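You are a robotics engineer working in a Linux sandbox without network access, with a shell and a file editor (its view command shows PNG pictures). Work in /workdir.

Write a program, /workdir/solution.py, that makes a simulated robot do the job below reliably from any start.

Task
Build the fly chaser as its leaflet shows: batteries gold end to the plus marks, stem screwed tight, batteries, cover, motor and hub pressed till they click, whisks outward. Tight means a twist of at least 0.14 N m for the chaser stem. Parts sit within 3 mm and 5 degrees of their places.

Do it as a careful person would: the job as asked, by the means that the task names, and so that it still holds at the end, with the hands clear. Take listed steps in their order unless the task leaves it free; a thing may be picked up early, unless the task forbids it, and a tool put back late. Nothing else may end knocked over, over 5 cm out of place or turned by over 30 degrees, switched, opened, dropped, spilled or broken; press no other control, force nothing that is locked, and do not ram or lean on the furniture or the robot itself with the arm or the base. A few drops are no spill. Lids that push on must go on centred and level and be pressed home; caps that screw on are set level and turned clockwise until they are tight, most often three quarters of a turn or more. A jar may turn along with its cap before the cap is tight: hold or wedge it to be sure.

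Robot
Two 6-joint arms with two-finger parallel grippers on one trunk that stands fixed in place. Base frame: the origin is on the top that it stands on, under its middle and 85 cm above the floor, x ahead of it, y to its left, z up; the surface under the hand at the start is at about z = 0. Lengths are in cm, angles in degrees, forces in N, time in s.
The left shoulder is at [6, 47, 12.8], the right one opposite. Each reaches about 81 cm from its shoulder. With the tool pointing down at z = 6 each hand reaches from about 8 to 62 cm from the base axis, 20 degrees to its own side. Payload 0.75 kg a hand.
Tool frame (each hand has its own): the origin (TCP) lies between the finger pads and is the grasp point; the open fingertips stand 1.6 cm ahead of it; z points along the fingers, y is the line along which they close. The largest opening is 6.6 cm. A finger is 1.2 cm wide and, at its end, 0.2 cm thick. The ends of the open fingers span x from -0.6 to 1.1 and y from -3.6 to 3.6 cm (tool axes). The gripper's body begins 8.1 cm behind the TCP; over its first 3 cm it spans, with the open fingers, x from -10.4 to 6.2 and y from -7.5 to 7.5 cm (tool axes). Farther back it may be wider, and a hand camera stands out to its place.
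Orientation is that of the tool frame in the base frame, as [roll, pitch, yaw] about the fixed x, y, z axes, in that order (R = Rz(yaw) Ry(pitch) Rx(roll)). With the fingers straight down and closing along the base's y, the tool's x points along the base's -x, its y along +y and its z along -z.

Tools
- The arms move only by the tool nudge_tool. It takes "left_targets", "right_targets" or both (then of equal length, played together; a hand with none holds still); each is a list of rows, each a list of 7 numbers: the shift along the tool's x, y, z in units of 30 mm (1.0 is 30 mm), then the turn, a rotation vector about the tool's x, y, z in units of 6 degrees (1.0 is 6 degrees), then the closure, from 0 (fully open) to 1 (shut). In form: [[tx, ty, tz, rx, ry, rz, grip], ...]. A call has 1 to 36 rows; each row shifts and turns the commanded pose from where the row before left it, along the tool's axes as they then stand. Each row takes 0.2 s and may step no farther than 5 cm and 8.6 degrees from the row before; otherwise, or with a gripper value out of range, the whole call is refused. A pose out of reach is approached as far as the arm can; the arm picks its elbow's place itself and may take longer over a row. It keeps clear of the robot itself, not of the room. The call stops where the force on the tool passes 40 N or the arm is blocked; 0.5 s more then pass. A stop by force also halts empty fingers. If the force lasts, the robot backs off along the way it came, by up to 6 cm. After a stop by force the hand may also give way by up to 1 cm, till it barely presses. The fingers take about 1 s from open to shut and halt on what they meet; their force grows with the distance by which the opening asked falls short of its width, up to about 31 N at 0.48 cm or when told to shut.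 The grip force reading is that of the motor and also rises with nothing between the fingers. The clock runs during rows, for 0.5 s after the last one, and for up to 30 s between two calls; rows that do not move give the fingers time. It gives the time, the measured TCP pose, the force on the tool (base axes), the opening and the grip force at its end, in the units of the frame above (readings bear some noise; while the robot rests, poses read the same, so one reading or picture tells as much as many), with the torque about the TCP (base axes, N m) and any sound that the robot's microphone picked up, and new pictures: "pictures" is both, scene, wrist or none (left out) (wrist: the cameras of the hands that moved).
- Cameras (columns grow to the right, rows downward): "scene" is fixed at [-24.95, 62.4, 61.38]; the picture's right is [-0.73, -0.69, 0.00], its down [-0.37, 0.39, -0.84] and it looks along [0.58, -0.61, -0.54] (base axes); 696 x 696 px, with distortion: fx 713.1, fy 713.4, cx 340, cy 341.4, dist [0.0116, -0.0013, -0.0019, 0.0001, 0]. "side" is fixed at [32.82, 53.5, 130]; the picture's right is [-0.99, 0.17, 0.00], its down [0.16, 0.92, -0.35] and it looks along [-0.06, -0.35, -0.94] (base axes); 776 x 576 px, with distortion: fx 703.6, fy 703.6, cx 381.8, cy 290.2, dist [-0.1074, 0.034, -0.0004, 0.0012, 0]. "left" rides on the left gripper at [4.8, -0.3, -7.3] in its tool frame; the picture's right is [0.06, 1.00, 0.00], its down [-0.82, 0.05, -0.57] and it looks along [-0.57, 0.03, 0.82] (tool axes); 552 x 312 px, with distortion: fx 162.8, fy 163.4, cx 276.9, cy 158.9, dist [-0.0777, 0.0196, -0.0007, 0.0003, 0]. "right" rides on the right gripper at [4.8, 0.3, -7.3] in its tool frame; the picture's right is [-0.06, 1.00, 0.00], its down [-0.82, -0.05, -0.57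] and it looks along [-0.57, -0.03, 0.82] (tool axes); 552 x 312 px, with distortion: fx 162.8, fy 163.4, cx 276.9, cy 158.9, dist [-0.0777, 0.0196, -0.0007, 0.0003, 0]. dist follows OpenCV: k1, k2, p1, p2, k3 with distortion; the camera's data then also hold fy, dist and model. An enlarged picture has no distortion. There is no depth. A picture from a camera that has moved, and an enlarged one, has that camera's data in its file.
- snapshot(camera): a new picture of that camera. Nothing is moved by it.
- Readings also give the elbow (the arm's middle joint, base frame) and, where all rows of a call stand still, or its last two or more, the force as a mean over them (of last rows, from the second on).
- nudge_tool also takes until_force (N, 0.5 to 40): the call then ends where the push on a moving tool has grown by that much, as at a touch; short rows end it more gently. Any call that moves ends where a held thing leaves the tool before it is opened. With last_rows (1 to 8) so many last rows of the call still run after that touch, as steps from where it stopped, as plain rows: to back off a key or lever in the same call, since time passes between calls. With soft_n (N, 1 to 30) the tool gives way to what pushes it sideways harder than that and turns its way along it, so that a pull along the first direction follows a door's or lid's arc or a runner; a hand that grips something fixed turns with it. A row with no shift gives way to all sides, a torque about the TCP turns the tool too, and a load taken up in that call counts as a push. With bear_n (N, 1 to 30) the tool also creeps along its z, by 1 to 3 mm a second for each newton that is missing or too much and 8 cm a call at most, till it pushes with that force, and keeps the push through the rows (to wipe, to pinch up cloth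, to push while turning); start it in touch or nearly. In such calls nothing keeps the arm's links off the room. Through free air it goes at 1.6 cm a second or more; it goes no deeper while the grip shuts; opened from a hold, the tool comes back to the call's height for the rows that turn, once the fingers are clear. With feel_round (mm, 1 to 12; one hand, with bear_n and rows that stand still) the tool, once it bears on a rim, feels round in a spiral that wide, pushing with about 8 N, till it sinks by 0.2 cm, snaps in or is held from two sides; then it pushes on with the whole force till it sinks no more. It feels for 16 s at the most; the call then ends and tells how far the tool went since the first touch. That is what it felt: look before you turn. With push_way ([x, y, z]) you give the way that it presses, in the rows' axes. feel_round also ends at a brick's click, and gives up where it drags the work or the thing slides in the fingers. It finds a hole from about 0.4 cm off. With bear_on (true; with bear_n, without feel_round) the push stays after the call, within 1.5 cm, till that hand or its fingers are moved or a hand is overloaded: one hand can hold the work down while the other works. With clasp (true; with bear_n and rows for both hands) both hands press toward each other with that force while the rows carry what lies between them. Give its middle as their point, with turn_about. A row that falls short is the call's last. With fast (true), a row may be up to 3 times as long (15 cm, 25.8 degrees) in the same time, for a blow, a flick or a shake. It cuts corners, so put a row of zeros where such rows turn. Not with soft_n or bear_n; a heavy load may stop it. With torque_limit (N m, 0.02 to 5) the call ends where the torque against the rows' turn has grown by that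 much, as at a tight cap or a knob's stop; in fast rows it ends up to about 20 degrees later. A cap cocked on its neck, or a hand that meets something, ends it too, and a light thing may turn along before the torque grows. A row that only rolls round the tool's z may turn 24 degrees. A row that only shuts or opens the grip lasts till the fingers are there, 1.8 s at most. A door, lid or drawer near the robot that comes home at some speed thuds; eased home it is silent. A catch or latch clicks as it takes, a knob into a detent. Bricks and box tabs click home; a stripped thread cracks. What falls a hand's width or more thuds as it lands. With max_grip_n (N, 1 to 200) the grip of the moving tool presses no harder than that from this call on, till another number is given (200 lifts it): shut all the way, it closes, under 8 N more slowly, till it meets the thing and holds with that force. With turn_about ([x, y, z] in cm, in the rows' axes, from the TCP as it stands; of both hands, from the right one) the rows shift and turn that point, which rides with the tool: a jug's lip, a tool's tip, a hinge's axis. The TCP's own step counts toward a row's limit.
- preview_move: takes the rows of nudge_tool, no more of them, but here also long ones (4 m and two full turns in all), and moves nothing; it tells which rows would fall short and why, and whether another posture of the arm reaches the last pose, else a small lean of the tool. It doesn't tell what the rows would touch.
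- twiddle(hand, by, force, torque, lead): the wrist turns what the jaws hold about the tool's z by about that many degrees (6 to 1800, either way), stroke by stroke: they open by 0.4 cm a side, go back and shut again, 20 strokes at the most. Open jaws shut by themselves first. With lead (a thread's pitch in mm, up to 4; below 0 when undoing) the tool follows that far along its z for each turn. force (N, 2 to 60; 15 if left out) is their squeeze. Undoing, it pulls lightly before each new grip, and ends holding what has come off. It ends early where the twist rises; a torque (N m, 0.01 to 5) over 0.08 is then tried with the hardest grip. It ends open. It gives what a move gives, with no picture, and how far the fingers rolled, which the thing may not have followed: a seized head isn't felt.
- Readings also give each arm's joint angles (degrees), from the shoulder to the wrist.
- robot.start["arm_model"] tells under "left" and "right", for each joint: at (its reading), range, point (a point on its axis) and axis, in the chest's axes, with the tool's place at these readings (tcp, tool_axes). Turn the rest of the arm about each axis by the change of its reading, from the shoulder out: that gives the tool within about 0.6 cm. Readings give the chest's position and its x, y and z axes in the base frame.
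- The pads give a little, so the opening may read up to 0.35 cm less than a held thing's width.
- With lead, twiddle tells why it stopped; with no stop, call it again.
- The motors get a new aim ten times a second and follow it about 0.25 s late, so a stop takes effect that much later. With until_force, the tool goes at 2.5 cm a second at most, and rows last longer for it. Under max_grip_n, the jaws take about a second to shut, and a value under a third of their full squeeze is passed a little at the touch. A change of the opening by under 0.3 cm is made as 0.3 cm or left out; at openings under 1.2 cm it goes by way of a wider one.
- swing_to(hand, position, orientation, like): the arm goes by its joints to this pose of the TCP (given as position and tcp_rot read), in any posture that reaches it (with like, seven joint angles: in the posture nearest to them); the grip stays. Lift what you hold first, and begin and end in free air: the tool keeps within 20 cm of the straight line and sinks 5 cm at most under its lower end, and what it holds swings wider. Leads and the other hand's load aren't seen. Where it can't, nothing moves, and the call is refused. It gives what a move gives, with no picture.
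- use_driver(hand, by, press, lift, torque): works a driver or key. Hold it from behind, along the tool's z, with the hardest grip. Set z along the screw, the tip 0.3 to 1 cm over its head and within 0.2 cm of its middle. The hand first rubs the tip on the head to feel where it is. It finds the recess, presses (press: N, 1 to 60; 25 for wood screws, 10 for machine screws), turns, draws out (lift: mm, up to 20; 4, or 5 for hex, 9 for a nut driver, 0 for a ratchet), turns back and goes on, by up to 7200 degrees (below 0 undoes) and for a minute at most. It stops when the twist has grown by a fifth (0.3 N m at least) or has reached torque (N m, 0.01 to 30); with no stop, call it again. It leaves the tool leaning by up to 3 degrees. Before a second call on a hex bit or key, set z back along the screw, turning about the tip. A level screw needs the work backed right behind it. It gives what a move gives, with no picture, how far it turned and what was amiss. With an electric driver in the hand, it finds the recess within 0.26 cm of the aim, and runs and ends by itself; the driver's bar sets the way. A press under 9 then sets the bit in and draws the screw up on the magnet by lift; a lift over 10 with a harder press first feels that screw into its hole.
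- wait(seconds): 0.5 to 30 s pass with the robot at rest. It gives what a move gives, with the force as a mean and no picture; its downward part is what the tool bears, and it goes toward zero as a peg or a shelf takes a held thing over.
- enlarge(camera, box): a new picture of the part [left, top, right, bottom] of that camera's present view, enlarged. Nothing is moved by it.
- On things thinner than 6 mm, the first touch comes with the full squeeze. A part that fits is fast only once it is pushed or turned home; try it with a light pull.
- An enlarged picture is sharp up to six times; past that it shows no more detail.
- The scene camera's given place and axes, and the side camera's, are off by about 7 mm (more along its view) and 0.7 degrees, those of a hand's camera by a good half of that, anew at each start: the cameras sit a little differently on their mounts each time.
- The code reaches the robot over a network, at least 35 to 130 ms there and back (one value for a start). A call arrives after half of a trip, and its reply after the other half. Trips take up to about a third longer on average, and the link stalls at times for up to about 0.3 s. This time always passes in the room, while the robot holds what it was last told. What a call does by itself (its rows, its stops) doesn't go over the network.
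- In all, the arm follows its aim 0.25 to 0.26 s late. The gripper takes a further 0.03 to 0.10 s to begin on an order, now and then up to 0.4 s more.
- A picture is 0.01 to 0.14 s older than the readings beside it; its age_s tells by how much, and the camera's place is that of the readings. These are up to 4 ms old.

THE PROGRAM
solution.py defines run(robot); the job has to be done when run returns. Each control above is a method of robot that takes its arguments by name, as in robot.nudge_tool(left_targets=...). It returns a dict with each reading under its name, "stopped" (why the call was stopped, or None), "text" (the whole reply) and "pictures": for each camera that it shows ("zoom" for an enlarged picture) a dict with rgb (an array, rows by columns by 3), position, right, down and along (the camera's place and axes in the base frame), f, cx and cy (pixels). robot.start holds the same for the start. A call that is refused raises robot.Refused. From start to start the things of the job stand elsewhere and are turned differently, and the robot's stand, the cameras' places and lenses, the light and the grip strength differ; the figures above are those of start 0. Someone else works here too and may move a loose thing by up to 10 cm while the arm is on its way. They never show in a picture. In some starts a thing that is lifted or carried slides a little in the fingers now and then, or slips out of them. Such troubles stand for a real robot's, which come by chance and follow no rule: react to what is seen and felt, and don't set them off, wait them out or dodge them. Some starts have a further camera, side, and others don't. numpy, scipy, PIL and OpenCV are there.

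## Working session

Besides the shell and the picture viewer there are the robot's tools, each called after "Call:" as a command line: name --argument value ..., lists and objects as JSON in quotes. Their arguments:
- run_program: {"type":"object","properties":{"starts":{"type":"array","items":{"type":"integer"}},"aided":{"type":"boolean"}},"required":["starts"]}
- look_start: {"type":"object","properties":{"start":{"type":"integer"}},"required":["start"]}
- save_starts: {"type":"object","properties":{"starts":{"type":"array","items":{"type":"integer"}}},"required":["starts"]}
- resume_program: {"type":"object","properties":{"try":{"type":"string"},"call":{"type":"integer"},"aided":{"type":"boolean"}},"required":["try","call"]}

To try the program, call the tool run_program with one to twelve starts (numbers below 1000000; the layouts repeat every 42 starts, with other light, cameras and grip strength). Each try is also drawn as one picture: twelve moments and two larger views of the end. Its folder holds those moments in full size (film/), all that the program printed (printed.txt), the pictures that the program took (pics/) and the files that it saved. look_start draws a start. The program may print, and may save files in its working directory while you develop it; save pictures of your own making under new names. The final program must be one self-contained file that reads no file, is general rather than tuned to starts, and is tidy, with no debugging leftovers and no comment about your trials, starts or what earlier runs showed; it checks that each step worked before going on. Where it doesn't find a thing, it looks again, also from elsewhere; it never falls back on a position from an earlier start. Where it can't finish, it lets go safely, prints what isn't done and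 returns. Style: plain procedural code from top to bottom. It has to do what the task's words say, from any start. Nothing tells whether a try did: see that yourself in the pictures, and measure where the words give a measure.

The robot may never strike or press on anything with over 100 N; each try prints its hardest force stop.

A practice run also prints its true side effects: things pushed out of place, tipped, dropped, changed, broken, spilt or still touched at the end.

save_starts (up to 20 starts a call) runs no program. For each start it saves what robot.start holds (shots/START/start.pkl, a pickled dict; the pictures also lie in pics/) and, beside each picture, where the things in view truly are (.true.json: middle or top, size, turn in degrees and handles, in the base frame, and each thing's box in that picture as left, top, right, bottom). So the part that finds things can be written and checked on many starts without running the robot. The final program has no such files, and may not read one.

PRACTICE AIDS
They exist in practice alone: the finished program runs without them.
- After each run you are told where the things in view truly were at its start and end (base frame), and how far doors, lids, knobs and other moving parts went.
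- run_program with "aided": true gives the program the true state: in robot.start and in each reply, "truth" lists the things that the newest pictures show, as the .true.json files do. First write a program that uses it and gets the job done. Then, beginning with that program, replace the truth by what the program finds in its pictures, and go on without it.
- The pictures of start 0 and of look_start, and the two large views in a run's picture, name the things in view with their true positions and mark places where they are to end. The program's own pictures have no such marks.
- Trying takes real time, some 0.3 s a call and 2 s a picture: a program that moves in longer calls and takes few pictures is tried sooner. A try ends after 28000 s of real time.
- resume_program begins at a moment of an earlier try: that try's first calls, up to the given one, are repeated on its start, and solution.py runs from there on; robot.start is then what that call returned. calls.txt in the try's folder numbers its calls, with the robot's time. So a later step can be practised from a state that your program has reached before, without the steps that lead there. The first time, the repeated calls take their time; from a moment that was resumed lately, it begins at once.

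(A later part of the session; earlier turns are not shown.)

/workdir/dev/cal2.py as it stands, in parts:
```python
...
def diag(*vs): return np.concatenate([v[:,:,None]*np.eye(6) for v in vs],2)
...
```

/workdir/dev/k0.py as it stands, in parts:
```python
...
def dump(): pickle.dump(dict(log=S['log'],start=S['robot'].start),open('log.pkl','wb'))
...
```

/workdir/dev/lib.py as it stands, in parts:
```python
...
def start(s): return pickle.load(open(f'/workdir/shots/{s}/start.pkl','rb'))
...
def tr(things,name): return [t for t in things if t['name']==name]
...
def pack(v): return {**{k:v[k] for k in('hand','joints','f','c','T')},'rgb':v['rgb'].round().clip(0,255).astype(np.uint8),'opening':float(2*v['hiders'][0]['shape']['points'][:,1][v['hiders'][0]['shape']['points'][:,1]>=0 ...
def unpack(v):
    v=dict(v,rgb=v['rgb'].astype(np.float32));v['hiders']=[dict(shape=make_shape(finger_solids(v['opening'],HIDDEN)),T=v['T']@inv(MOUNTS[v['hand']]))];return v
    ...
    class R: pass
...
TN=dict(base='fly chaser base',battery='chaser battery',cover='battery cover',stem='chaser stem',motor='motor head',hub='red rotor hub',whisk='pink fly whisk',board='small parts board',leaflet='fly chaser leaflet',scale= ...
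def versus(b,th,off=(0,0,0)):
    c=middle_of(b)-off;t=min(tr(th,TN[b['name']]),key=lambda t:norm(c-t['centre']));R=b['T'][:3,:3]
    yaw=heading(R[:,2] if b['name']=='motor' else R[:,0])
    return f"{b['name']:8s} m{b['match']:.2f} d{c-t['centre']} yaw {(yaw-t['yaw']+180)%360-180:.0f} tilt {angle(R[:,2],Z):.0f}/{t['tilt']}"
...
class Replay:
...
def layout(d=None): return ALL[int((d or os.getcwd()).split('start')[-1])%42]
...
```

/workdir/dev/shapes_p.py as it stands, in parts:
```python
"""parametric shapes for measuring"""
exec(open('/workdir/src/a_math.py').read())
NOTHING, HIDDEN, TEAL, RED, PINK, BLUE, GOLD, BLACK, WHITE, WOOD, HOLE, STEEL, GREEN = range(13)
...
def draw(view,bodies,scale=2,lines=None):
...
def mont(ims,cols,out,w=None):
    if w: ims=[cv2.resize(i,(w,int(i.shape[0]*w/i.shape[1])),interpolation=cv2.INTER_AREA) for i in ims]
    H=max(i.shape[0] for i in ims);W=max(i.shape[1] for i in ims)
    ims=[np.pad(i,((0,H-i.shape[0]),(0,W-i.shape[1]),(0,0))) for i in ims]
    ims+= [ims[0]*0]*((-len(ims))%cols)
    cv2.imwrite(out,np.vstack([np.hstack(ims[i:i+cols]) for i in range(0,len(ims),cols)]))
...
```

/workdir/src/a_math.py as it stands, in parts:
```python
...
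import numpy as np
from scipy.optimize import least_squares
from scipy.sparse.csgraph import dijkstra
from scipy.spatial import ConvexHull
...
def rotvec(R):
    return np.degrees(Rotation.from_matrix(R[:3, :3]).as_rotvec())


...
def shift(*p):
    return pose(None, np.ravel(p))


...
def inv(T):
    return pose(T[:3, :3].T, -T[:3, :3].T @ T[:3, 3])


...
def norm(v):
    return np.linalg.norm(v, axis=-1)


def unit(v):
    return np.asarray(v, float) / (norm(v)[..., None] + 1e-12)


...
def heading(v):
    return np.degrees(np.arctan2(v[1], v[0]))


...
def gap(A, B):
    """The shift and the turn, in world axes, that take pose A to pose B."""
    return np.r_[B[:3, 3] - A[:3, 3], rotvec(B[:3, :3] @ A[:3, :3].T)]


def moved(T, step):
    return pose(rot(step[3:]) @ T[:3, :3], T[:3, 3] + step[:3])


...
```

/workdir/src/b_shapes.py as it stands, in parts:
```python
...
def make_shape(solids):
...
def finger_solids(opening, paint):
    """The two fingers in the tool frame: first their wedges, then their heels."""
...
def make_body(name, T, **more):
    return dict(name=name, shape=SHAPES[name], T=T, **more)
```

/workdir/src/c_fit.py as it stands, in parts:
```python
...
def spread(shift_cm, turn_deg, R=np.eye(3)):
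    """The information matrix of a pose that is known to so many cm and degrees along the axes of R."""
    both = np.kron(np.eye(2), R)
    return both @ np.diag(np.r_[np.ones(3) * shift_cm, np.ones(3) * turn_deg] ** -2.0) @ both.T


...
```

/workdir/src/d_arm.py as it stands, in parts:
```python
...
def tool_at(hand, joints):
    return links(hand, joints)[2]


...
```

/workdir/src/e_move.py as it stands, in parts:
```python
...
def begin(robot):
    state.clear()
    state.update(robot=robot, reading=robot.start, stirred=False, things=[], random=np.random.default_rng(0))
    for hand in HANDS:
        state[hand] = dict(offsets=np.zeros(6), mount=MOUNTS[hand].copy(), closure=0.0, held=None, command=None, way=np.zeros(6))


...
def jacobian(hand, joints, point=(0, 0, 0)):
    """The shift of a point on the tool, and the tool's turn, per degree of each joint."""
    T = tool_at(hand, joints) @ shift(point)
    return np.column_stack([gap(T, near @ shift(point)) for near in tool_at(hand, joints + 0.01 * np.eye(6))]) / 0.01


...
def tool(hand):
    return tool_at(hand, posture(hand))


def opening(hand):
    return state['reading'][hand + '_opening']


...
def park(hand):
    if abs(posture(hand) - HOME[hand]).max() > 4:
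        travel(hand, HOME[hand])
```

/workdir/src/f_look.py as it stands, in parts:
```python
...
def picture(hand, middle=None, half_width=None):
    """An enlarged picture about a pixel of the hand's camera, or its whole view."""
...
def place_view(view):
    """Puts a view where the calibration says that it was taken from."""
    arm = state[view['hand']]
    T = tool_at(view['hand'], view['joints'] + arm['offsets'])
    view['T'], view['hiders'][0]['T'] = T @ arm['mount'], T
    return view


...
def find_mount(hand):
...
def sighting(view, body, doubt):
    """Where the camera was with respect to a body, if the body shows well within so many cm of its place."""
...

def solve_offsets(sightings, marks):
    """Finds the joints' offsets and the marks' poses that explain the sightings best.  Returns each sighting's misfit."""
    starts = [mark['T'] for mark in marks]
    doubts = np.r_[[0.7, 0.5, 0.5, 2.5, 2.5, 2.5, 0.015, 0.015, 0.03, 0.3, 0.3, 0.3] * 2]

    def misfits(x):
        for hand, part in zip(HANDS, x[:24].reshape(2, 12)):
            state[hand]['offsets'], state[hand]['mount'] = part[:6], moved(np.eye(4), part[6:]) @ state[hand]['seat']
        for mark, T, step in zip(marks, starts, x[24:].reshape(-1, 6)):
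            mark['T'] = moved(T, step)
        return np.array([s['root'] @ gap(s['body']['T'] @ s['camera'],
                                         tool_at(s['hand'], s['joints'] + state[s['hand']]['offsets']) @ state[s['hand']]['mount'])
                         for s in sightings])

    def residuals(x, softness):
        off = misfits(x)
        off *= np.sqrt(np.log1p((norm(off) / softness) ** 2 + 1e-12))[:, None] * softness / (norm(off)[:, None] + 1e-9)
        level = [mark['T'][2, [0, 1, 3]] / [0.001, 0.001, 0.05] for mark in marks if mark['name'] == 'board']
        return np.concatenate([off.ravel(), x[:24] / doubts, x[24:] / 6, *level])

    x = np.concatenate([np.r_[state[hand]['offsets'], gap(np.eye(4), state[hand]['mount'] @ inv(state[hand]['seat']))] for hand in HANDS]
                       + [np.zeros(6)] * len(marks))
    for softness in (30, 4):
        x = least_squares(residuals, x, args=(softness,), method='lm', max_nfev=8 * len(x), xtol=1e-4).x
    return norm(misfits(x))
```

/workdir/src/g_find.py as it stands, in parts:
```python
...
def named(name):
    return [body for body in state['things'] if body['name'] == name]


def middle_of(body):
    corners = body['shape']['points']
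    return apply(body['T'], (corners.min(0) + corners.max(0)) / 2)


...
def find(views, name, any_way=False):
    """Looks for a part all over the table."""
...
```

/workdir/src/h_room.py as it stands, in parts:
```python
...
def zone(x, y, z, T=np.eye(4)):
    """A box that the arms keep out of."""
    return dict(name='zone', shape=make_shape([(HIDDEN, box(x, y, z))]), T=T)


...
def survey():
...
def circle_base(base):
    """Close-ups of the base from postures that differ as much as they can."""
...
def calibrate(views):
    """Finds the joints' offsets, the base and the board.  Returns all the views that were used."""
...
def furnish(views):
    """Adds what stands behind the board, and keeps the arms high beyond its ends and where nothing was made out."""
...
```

```bash
cd /workdir && cat > dev/c3.py <<'E'
exec(open('/workdir/dev/lib.py').read())
d=sys.argv[1];th=layout(d);begin(Replay(d))
state['things']=[make_body('table',np.eye(4)),make_body('trunk',np.eye(4)),zone((0,90),90,(0,15)),zone((44,90),90,(0,24)),zone((50,90),90,(0,28))]
for h in HANDS: park(h);find_mount(h)
V=survey()
bases=[b for v in V if (b:=find([v],'base'))]
for b in bases:print(versus(b,th),round(b['proof']))
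base=max(bases,key=lambda b:b['proof'])
close,wide=circle_base(base);ims=[]
S=[]
for v in close:
    s=sighting(v,base,6);S+=s
    b=dict(base,T=v['T']@inv(s[0]['camera']) if s else base['T'],used=True);ims.append(draw(v,[b],1))
print(solve_offsets(S,[base]))
mont(ims,4,'pics/a.png',420)
pickle.dump(dict(V=[pack(v) for v in V],close=[pack(v) for v in close],wide=[pack(v) for v in wide],seat={h:state[h]['seat'] for h in HANDS},start=state['robot'].start['pictures']),open(d+'/log.pkl','wb'))
E
python3 dev/c3.py runs/017_start33
```

```text
base     m0.68 d[ 1.8  -1.76  1.19] yaw 5 tilt 4/0 456
base     m0.74 d[-0.49 -1.32  0.02] yaw 5 tilt 4/0 453
base     m0.53 d[-0.22 -1.41 -1.3 ] yaw 5 tilt 4/0 71
base     m0.81 d[-1.29  0.78 -0.45] yaw 5 tilt 2/0 251
base     m0.77 d[-1.3   0.79 -0.36] yaw 6 tilt 2/0 285
base     m0.72 d[0.19 1.42 0.88] yaw -1 tilt 1/0 389
base     m0.63 d[-0.34  0.87  0.45] yaw -1 tilt 1/0 308
base     m0.48 d[-0.62  0.39  0.66] yaw 180 tilt 7/0 30
[77.16 86.6  67.18 61.82 70.79 81.63 60.99 61.43 45.55 54.81 61.7  57.18]
```

View /workdir/pics/a.png

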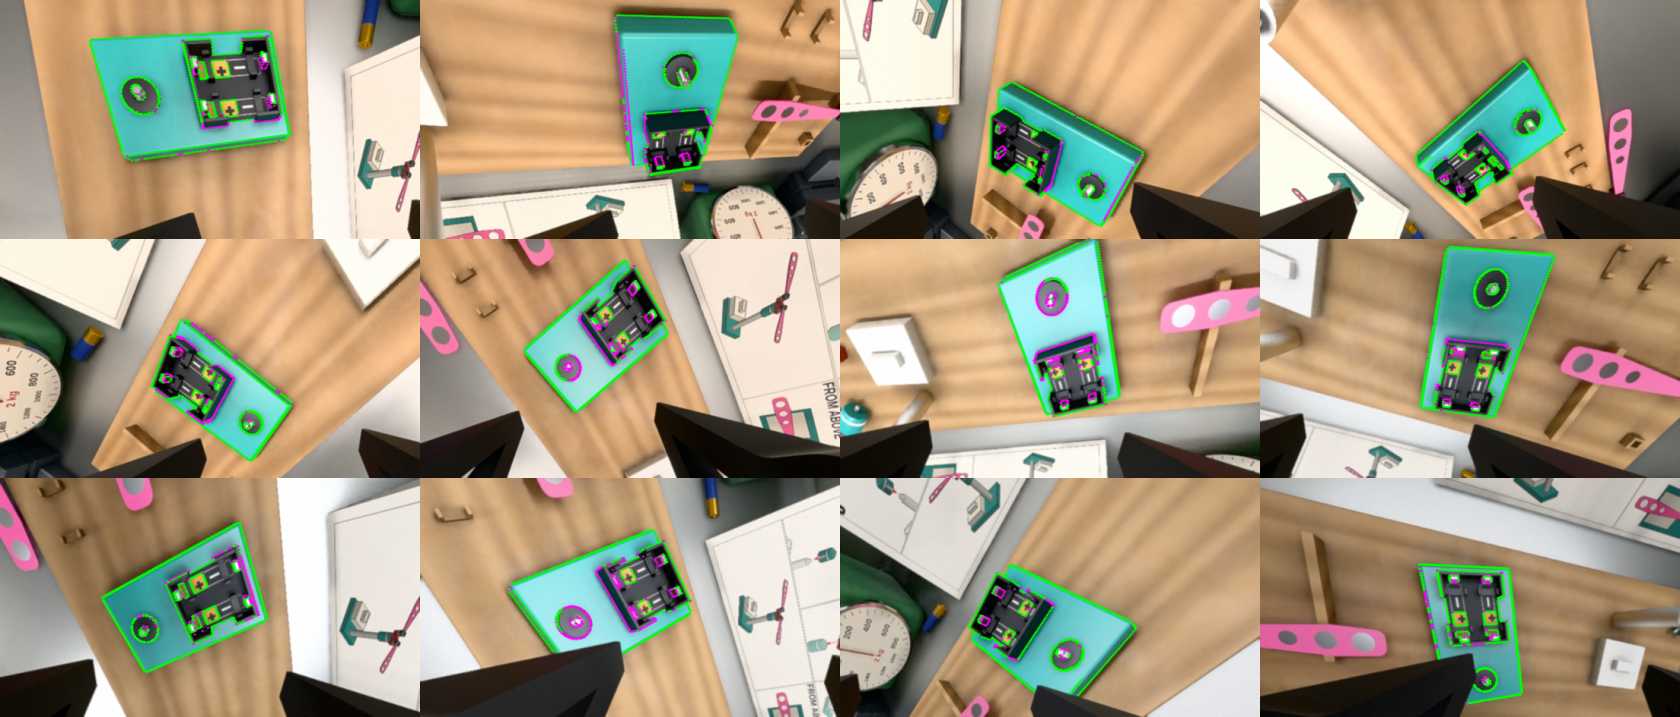

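```bash
cd /workdir && python3 - <<'E'
s=open('src/f_look.py').read()
a=s.index('def solve_offsets')
s=s[:a]+'''def lever(arm):
    """Turns a small move of a rigid thing about one point into the same move about a point that lies so far from it."""
    return np.block([[np.eye(3), np.radians(np.cross(np.eye(3), arm).T)], [np.zeros((3, 3)), np.eye(3)]])


def solve_offsets(sightings, marks):
    """Finds the offsets, mounts and poses of the marks that explain the sightings best.  Returns each sighting's misfit."""
    doubts = np.r_[[0.7, 0.5, 0.5, 2.5, 2.5, 2.5, 0.015, 0.015, 0.03, 0.3, 0.3, 0.3] * 2, [6] * 6 * len(marks)]
    for softness in (1000, 100, 30, 10, 5, 4, 4, 4):
        x = np.concatenate([np.r_[state[hand]['offsets'], gap(np.eye(4), state[hand]['mount'] @ inv(state[hand]['seat']))]
                            for hand in HANDS] + [np.zeros(6)] * len(marks))
        rows, errors, misfits = [np.diag(1 / doubts)], [x / doubts], []
        for s in sightings:
            arm, J = state[s['hand']], np.zeros((6, len(x)))
            T = tool_at(s['hand'], s['joints'] + arm['offsets'])
            camera = T @ arm['mount']
            i, j = 12 * HANDS.index(s['hand']), 24 + 6 * [mark is s['body'] for mark in marks].index(True)
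            J[:, i:i + 6] = jacobian(s['hand'], s['joints'] + arm['offsets'], arm['mount'][:3, 3])
            J[:, i + 6:i + 12] = lever((camera - T)[:3, 3]) @ np.kron(np.eye(2), T[:3, :3])
            J[:, j:j + 6] = -lever((camera - s['body']['T'])[:3, 3])
            error = s['root'] @ gap(s['body']['T'] @ s['camera'], camera)
            weight = (1 + (norm(error) / softness) ** 2) ** -0.5
            rows, errors, misfits = rows + [weight * s['root'] @ J], errors + [weight * error], misfits + [norm(error)]
        for k, mark in enumerate(marks):
            if mark['name'] == 'board':
                rows.append(np.eye(len(x))[26 + 6 * k:29 + 6 * k] / 0.05)
                errors.append(np.r_[mark['T'][2, 3], rotvec(mark['T'])[:2]] / 0.05)
        step = -np.linalg.lstsq(np.vstack(rows), np.concatenate(errors), rcond=None)[0]
        for hand, part in zip(HANDS, step[:24].reshape(2, 12)):
            state[hand]['offsets'] = state[hand]['offsets'] + part[:6]
            state[hand]['mount'] = moved(np.eye(4), part[6:]) @ state[hand]['mount']
        for mark, part in zip(marks, step[24:].reshape(-1, 6)):
            mark['T'] = moved(mark['T'], part)
    return np.array(misfits)
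'''
open('src/f_look.py','w').write(s)
s=open('src/a_math.py').read()
s=s.replace("from scipy.optimize import least_squares\n","")
open('src/a_math.py','w').write(s)
E
cat > dev/c3.py <<'E'
exec(open('/workdir/dev/lib.py').read())
for d in sys.argv[1:]:
    th=layout(d);R=Replay(d);begin(R)
    state['things']=[make_body('table',np.eye(4)),make_body('trunk',np.eye(4)),zone((0,90),90,(0,15)),zone((44,90),90,(0,24)),zone((50,90),90,(0,28))]
    for h in HANDS: park(h);find_mount(h)
    V=survey()
    t=time.time()
    try:V=calibrate(V)
    except Trouble as e:print(e)
    print(time.time()-t,[gap(np.eye(4),state[h]['mount']@inv(state[h]['seat'])) for h in HANDS])
    for b in state['things'][5:]:print(versus(b,th))
    ims=[]
    for n in range(R.n+1,len(R.L)):
        if R.L[n][0]!='enlarge':state['reading']=R.L[n][2];continue
        b=R.L[n][1]['camera'];a=OTHER[b];R.n=n-1;state['stirred']=False;v=picture(b)
        f=dict(name='f',shape=make_shape(finger_solids(6.6,BLACK)),T=tool(a),info=spread(.3,.3))
        fit([v],[f],20);g=gap(tool(a),f['T']);ray=unit(tool(a)[:3,3]-v['T'][:3,3]);print(a,round(f['match'],2),g,'along',round(ray@g[:3],2),'across',round(norm(np.cross(ray,g[:3])),2),opening(a));ims.append(draw(v,[f],1))
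    mont(ims,3,'pics/a.png')
    state.pop('robot');pickle.dump((dict(state,start=R.start),[pack(v) for v in V]),open(d+'/log.pkl','wb'))
E
python3 dev/c3.py runs/017_start33 runs/017_start10
```

```text
cal 39 [ 1.  6.  2.  1.  2.  2.  2.  2.  1.  2.  3.  1.  2.  6.  4.  3.  5.  3.  2.  4.  4.  4.  6.  2.  7.  6.  2.  6.  5.  4. 14.  5.  1.  7.  1.  1.  3.  1.  6.] [ 0.83  0.44 -0.32 -2.21  0.66 -4.75] [ 0.33  0.31 -0.33 -1.19  1.14 -0.99]
11.845163822174072 [array([-0.01,  0.  , -0.  ,  0.17, -0.24,  0.07]), array([ 0.  , -0.  ,  0.01, -0.2 , -0.21, -0.01])]
board    m0.69 d[-0.36  0.08 -0.13] yaw 90 tilt 0/0
base     m0.68 d[-0.3   0.03  0.07] yaw 0 tilt 1/0
left 0.83 [ 0.01 -0.36  0.37  0.12 -0.28  0.13] along -0.52 across 0.01 6.6
right 0.96 [ 0.07  0.43  0.31 -0.25  0.18 -0.3 ] along -0.51 across 0.15 6.6
left 0.79 [ 0.02 -0.25 -0.08  0.4   0.09  0.38] along -0.12 across 0.24 6.6
right 0.88 [-0.1   0.27  0.11  0.04 -0.45 -0.26] along -0.31 across 0.05 6.6
left 0.82 [-0.14 -0.21  0.27  0.04  0.64  0.69] along -0.36 across 0.06 6.6
right 0.9 [-0.04  0.4   0.29 -0.27 -0.23 -0.09] along -0.47 across 0.13 6.6
cal 39 [4. 3. 6. 3. 3. 2. 2. 2. 3. 2. 1. 3. 1. 2. 3. 3. 3. 3. 2. 3. 2. 5. 2. 4. 3. 3. 3. 4. 1. 4. 5. 3. 6. 1. 1. 1. 5. 3. 5.] [ 0.46 -0.18  0.23 -0.79  1.14 -2.28] [-0.96 -0.68  0.45  2.57  1.87  0.29]
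14.680476427078247 [array([-0.02, -0.01, -0.02,  0.08, -0.21,  0.03]), array([-0.  , -0.  ,  0.01, -0.11, -0.35,  0.  ])]
board    m0.69 d[-0.64  0.1  -0.02] yaw 90 tilt 0/0
base     m0.87 d[-0.67  0.07  0.11] yaw -0 tilt 0/0
left 0.82 [-0.09 -0.19  0.25  0.16 -0.01 -0.35] along -0.3 across 0.13 6.6
right 0.95 [-0.02  0.31  0.21 -0.11  0.11  0.06] along -0.37 across 0.08 6.6
left 0.85 [-0.09 -0.06 -0.32  0.23 -0.16  0.19] along 0.1 across 0.32 6.6
right 0.91 [-0.12  0.23  0.05  0.08 -0.59 -0.22] along -0.25 across 0.09 6.6
left 0.88 [-0.32 -0.29  0.25 -0.19  0.6   0.57] along -0.46 across 0.18 6.6
right 0.83 [-0.09  0.24  0.18  0.04 -0.39 -0.28] along -0.3 across 0.08 6.6
```

```bash
cd /workdir && cat > dev/cal3.py <<'E'
exec(open('/workdir/dev/lib.py').read())
from scipy.optimize import least_squares
out=pickle.load(open('/workdir/dev/cal.pkl','rb'))
def run(name,w_mount,w_scale,w_base,w_sh=1e-3):
  print('==',name)
  for s in(24,28,39):
    data=[]
    for h in HANDS:
        o=out[s,h];R=[r for r in o['rows'] if r['match']>.5]
        q=np.array([r['q'] for r in R]);Tr=np.array([r['Tr'] for r in R]);E=np.linalg.inv(tool_at(h,q))@Tr
        W=[np.linalg.cholesky(np.linalg.inv(r['cov']+np.linalg.inv(spread(.04,.08)))).T for r in R]
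        data.append((h,o,q,E,np.array([r['CB'] for r in R]),np.array(W)))
    def res(x,rep=False):
        B=moved(o['TB'],x[:6]);g=[]
        for (h,oo,q,E,CB,W),y in zip(data,x[7:].reshape(2,-1)):
            CB=CB.copy();CB[:,:3,3]*=1+x[6]/100
            T=shift(y[12:15])@tool_at(h,q+y[:6])@E@moved(np.eye(4),y[6:12])@oo['M']@CB
            d=np.c_[T[:,:3,3]-B[:3,3],np.degrees(Rotation.from_matrix(T[:,:3,:3]@B[:3,:3].T).as_rotvec())]
            g.append(d if rep else np.r_[np.einsum('ijk,ik->ij',W,d).ravel(),y[:6]/3,y[6:9]/w_mount,y[9:12]/.4,y[12:15]/w_sh])
        return np.vstack(g) if rep else np.concatenate(g+[x[:6]/w_base/[1,1,1,3,3,9],[x[6]/w_scale]])
    r=least_squares(res,np.zeros(37),loss='soft_l1');x=r.x
    print(s,'cost',round(r.cost),'res',1.48*np.median(abs(res(x,True)),0)[:3],'base',x[:3],'scale',x[6].round(2),'| L',x[13:22],'R',x[28:37])
run('plain',.015,1e-3,3)
run('scale',.015,2,3)
run('mount',.3,1e-3,3)
run('both',.3,2,3)
run('both+shoulder',.3,2,.05,.5)
E
python3 dev/cal3.py
```

```text
== plain
24 cost 330 res [0.04 0.06 0.07] base [ 0.28 -0.42  0.21] scale -0.0 | L [-0.01 -0.01  0.01  0.12 -0.29 -0.01 -0.    0.    0.  ] R [-0.01  0.   -0.04 -0.26 -0.03  0.    0.   -0.   -0.  ]
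28 cost 389 res [0.04 0.03 0.06] base [-0.07 -0.05 -0.14] scale -0.0 | L [-0.02  0.01 -0.    0.13 -0.31 -0.02 -0.    0.    0.  ] R [ 0.01  0.01  0.   -0.18 -0.33 -0.01  0.   -0.   -0.  ]
39 cost 115 res [0.04 0.04 0.07] base [ 0.27 -0.1   0.03] scale -0.0 | L [-0.01  0.01 -0.    0.24 -0.12  0.05 -0.    0.    0.  ] R [-0.02  0.   -0.   -0.16 -0.27  0.01  0.   -0.   -0.  ]
== scale
24 cost 320 res [0.04 0.06 0.07] base [ 0.22 -0.43  0.25] scale -0.41 | L [-0.02 -0.01  0.06  0.13 -0.3  -0.02 -0.    0.    0.  ] R [-0.02 -0.   -0.01 -0.24 -0.05  0.    0.   -0.   -0.  ]
28 cost 384 res [0.04 0.03 0.06] base [-0.1  -0.04 -0.12] scale -0.21 | L [-0.02  0.01  0.01  0.13 -0.31 -0.03 -0.    0.    0.  ] R [ 0.    0.02  0.02 -0.18 -0.34 -0.01  0.   -0.   -0.  ]
39 cost 111 res [0.04 0.04 0.09] base [ 0.19 -0.09  0.06] scale -0.29 | L [-0.02  0.01  0.    0.24 -0.15  0.05 -0.    0.   -0.  ] R [-0.02  0.01  0.01 -0.16 -0.28  0.01  0.   -0.    0.  ]
== mount
24 cost 322 res [0.05 0.06 0.07] base [ 0.27 -0.47  0.21] scale -0.0 | L [-0.02 -0.02  0.07  0.1  -0.27 -0.01 -0.    0.    0.  ] R [-0.02 -0.   -0.13 -0.27 -0.02  0.01  0.   -0.   -0.  ]
28 cost 387 res [0.04 0.03 0.06] base [-0.07 -0.04 -0.14] scale -0.0 | L [-0.02  0.01 -0.01  0.14 -0.29 -0.03 -0.    0.    0.  ] R [ 0.02  0.02  0.01 -0.16 -0.35 -0.01  0.   -0.   -0.  ]
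39 cost 112 res [0.04 0.04 0.06] base [ 0.24 -0.08  0.04] scale -0.0 | L [-0.05  0.05 -0.03  0.32 -0.04  0.04 -0.    0.   -0.  ] R [-0.03  0.01 -0.01 -0.14 -0.24  0.    0.   -0.    0.  ]
== both
24 cost 312 res [0.05 0.06 0.07] base [ 0.23 -0.46  0.23] scale -0.49 | L [-0.03 -0.01  0.14  0.12 -0.27 -0.02 -0.    0.    0.  ] R [-0.04 -0.   -0.02 -0.24 -0.02  0.    0.   -0.   -0.  ]
28 cost 379 res [0.04 0.03 0.06] base [-0.1  -0.04 -0.12] scale -0.3 | L [-0.03  0.01  0.05  0.15 -0.29 -0.03 -0.    0.    0.  ] R [ 0.    0.02  0.06 -0.16 -0.35 -0.01  0.   -0.   -0.  ]
39 cost 106 res [0.04 0.04 0.07] base [ 0.19 -0.1   0.05] scale -0.46 | L [-0.06  0.03  0.07  0.32 -0.05  0.04 -0.    0.   -0.  ] R [-0.04  0.01  0.05 -0.14 -0.25  0.01 -0.   -0.    0.  ]
== both+shoulder
24 cost 279 res [0.03 0.04 0.06] base [-0. -0.  0.] scale -0.38 | L [-0.04 -0.01  0.11  0.12 -0.21 -0.02 -0.39  0.39 -0.02] R [-0.03 -0.    0.03 -0.18 -0.02  0.    0.63 -0.09 -0.23]
28 cost 376 res [0.04 0.04 0.06] base [-0.  0. -0.] scale -0.25 | L [-0.03  0.01  0.05  0.13 -0.28 -0.03 -0.03 -0.    0.22] R [ 0.01  0.02  0.06 -0.16 -0.35 -0.01  0.35 -0.13 -0.03]
39 cost 106 res [0.04 0.05 0.06] base [ 0. -0.  0.] scale -0.39 | L [-0.04  0.04  0.09  0.32 -0.09  0.04 -0.31  0.09  0.  ] R [-0.04  0.01  0.05 -0.14 -0.26  0.01  0.09 -0.06 -0.05]
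```

```bash
cd /workdir && cat > dev/c4.py <<'E'
exec(open('/workdir/dev/lib.py').read())
for d in sys.argv[1:]:
    th=layout(d);S,V=pickle.load(open(d+'/log.pkl','rb'));state.clear();state.update(S)
    V=[place_view(unpack(v)) for v in V];state['things']=state['things'][:2]+state['things'][5:]
    off=(middle_of(named('board')[0])-tr(th,TN['board'])[0]['centre'])*[1,1,0]
    t=time.time();F=furnish(V);print(time.time()-t);state['things']+=F
    for b in F:
        if b['name']!='zone':print(b['name'],round(b['match'],2),b['T'][:3,3]-off,round(heading(b['T'][:3,0])-90,1),[(t['centre'],t['yaw']) for t in tr(th,TN.get(b['name']))])
    for n in('whisk','whisk','battery','battery','motor','hub','cover','stem'):
        t=time.time();b=find(V,n)
        print('  ',versus(b,th,off) if b else n+' NONE',round(time.time()-t,1))
        if b:state['things'].append(b)
    for b in state['things']:b['used']=b['name'] not in('table','trunk','zone')
    bs=[b for b in state['things'] if b['name'] not in('table','zone')]
    mont([draw(V[k],bs,1) for k in(0,1,2,3,4,5,6,7,10,11,14,15)],3,'pics/a.png')
E
python3 dev/c4.py runs/017_start33 runs/017_start10
```

```text
3.953613519668579
leaflet 0.82 [58.81 -5.1   0.05] -87.8 [([58.8, -5.0, 13.3], -87.0)]
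scale 0.57 [59.41 29.86  0.27] -86.3 [([59.5, 29.8, 8.5], -86.0)]
printer 0.44 [58.35 46.78 -0.03] -90.5 []
   whisk    m0.75 d[ 0.11 -0.03  0.07] yaw -0 tilt 1/0 1.7
   whisk    m0.83 d[ 0.02 -0.11  0.25] yaw -0 tilt 12/12 1.6
   battery  m0.76 d[-0.01 -0.06  0.17] yaw -0 tilt 2/11 1.0
   battery  m0.84 d[ 0.1  -0.02 -0.04] yaw 1 tilt 13/162 1.3
   motor    m0.84 d[ 0.03 -0.06  0.07] yaw -90 tilt 89/90 1.2
   hub      m0.79 d[0.03 0.01 0.08] yaw 180 tilt 178/0 1.7
   cover    m0.66 d[20.1  -3.8   0.51] yaw -171 tilt 25/0 13.1
   stem     m0.59 d[ 0.04 -0.08  0.05] yaw -80 tilt 0/0 7.1
7.657413721084595
leaflet 0.82 [53.41 -2.63 -0.05] -89.1 [([53.5, -2.4, 13.3], -89.0)]
scale 0.53 [58.1  29.33  0.37] -95.6 [([58.0, 29.7, 8.5], -95.0)]
printer 0.45 [53.43 46.73  0.06] -90.5 []
   whisk    m0.65 d[ 0.1  -0.01  0.15] yaw -0 tilt 1/0 3.2
   whisk    m0.90 d[ 0.08 -0.04  0.06] yaw -0 tilt 177/178 2.7
   battery  m0.88 d[0.15 0.05 0.16] yaw -0 tilt 15/54 0.9
   battery  m0.82 d[ 0.2  -0.01  0.15] yaw 0 tilt 2/11 0.9
   motor    m0.74 d[-0.16 -0.02  0.19] yaw -91 tilt 90/90 1.0
   hub      m0.71 d[-0.12 -0.05  0.14] yaw -180 tilt 180/0 1.3
   cover    m0.47 d[12.8  19.3  -0.69] yaw -39 tilt 19/9 13.6
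   stem     m0.56 d[-0.12 -0.03  0.17] yaw -87 tilt 0/0 5.4
```

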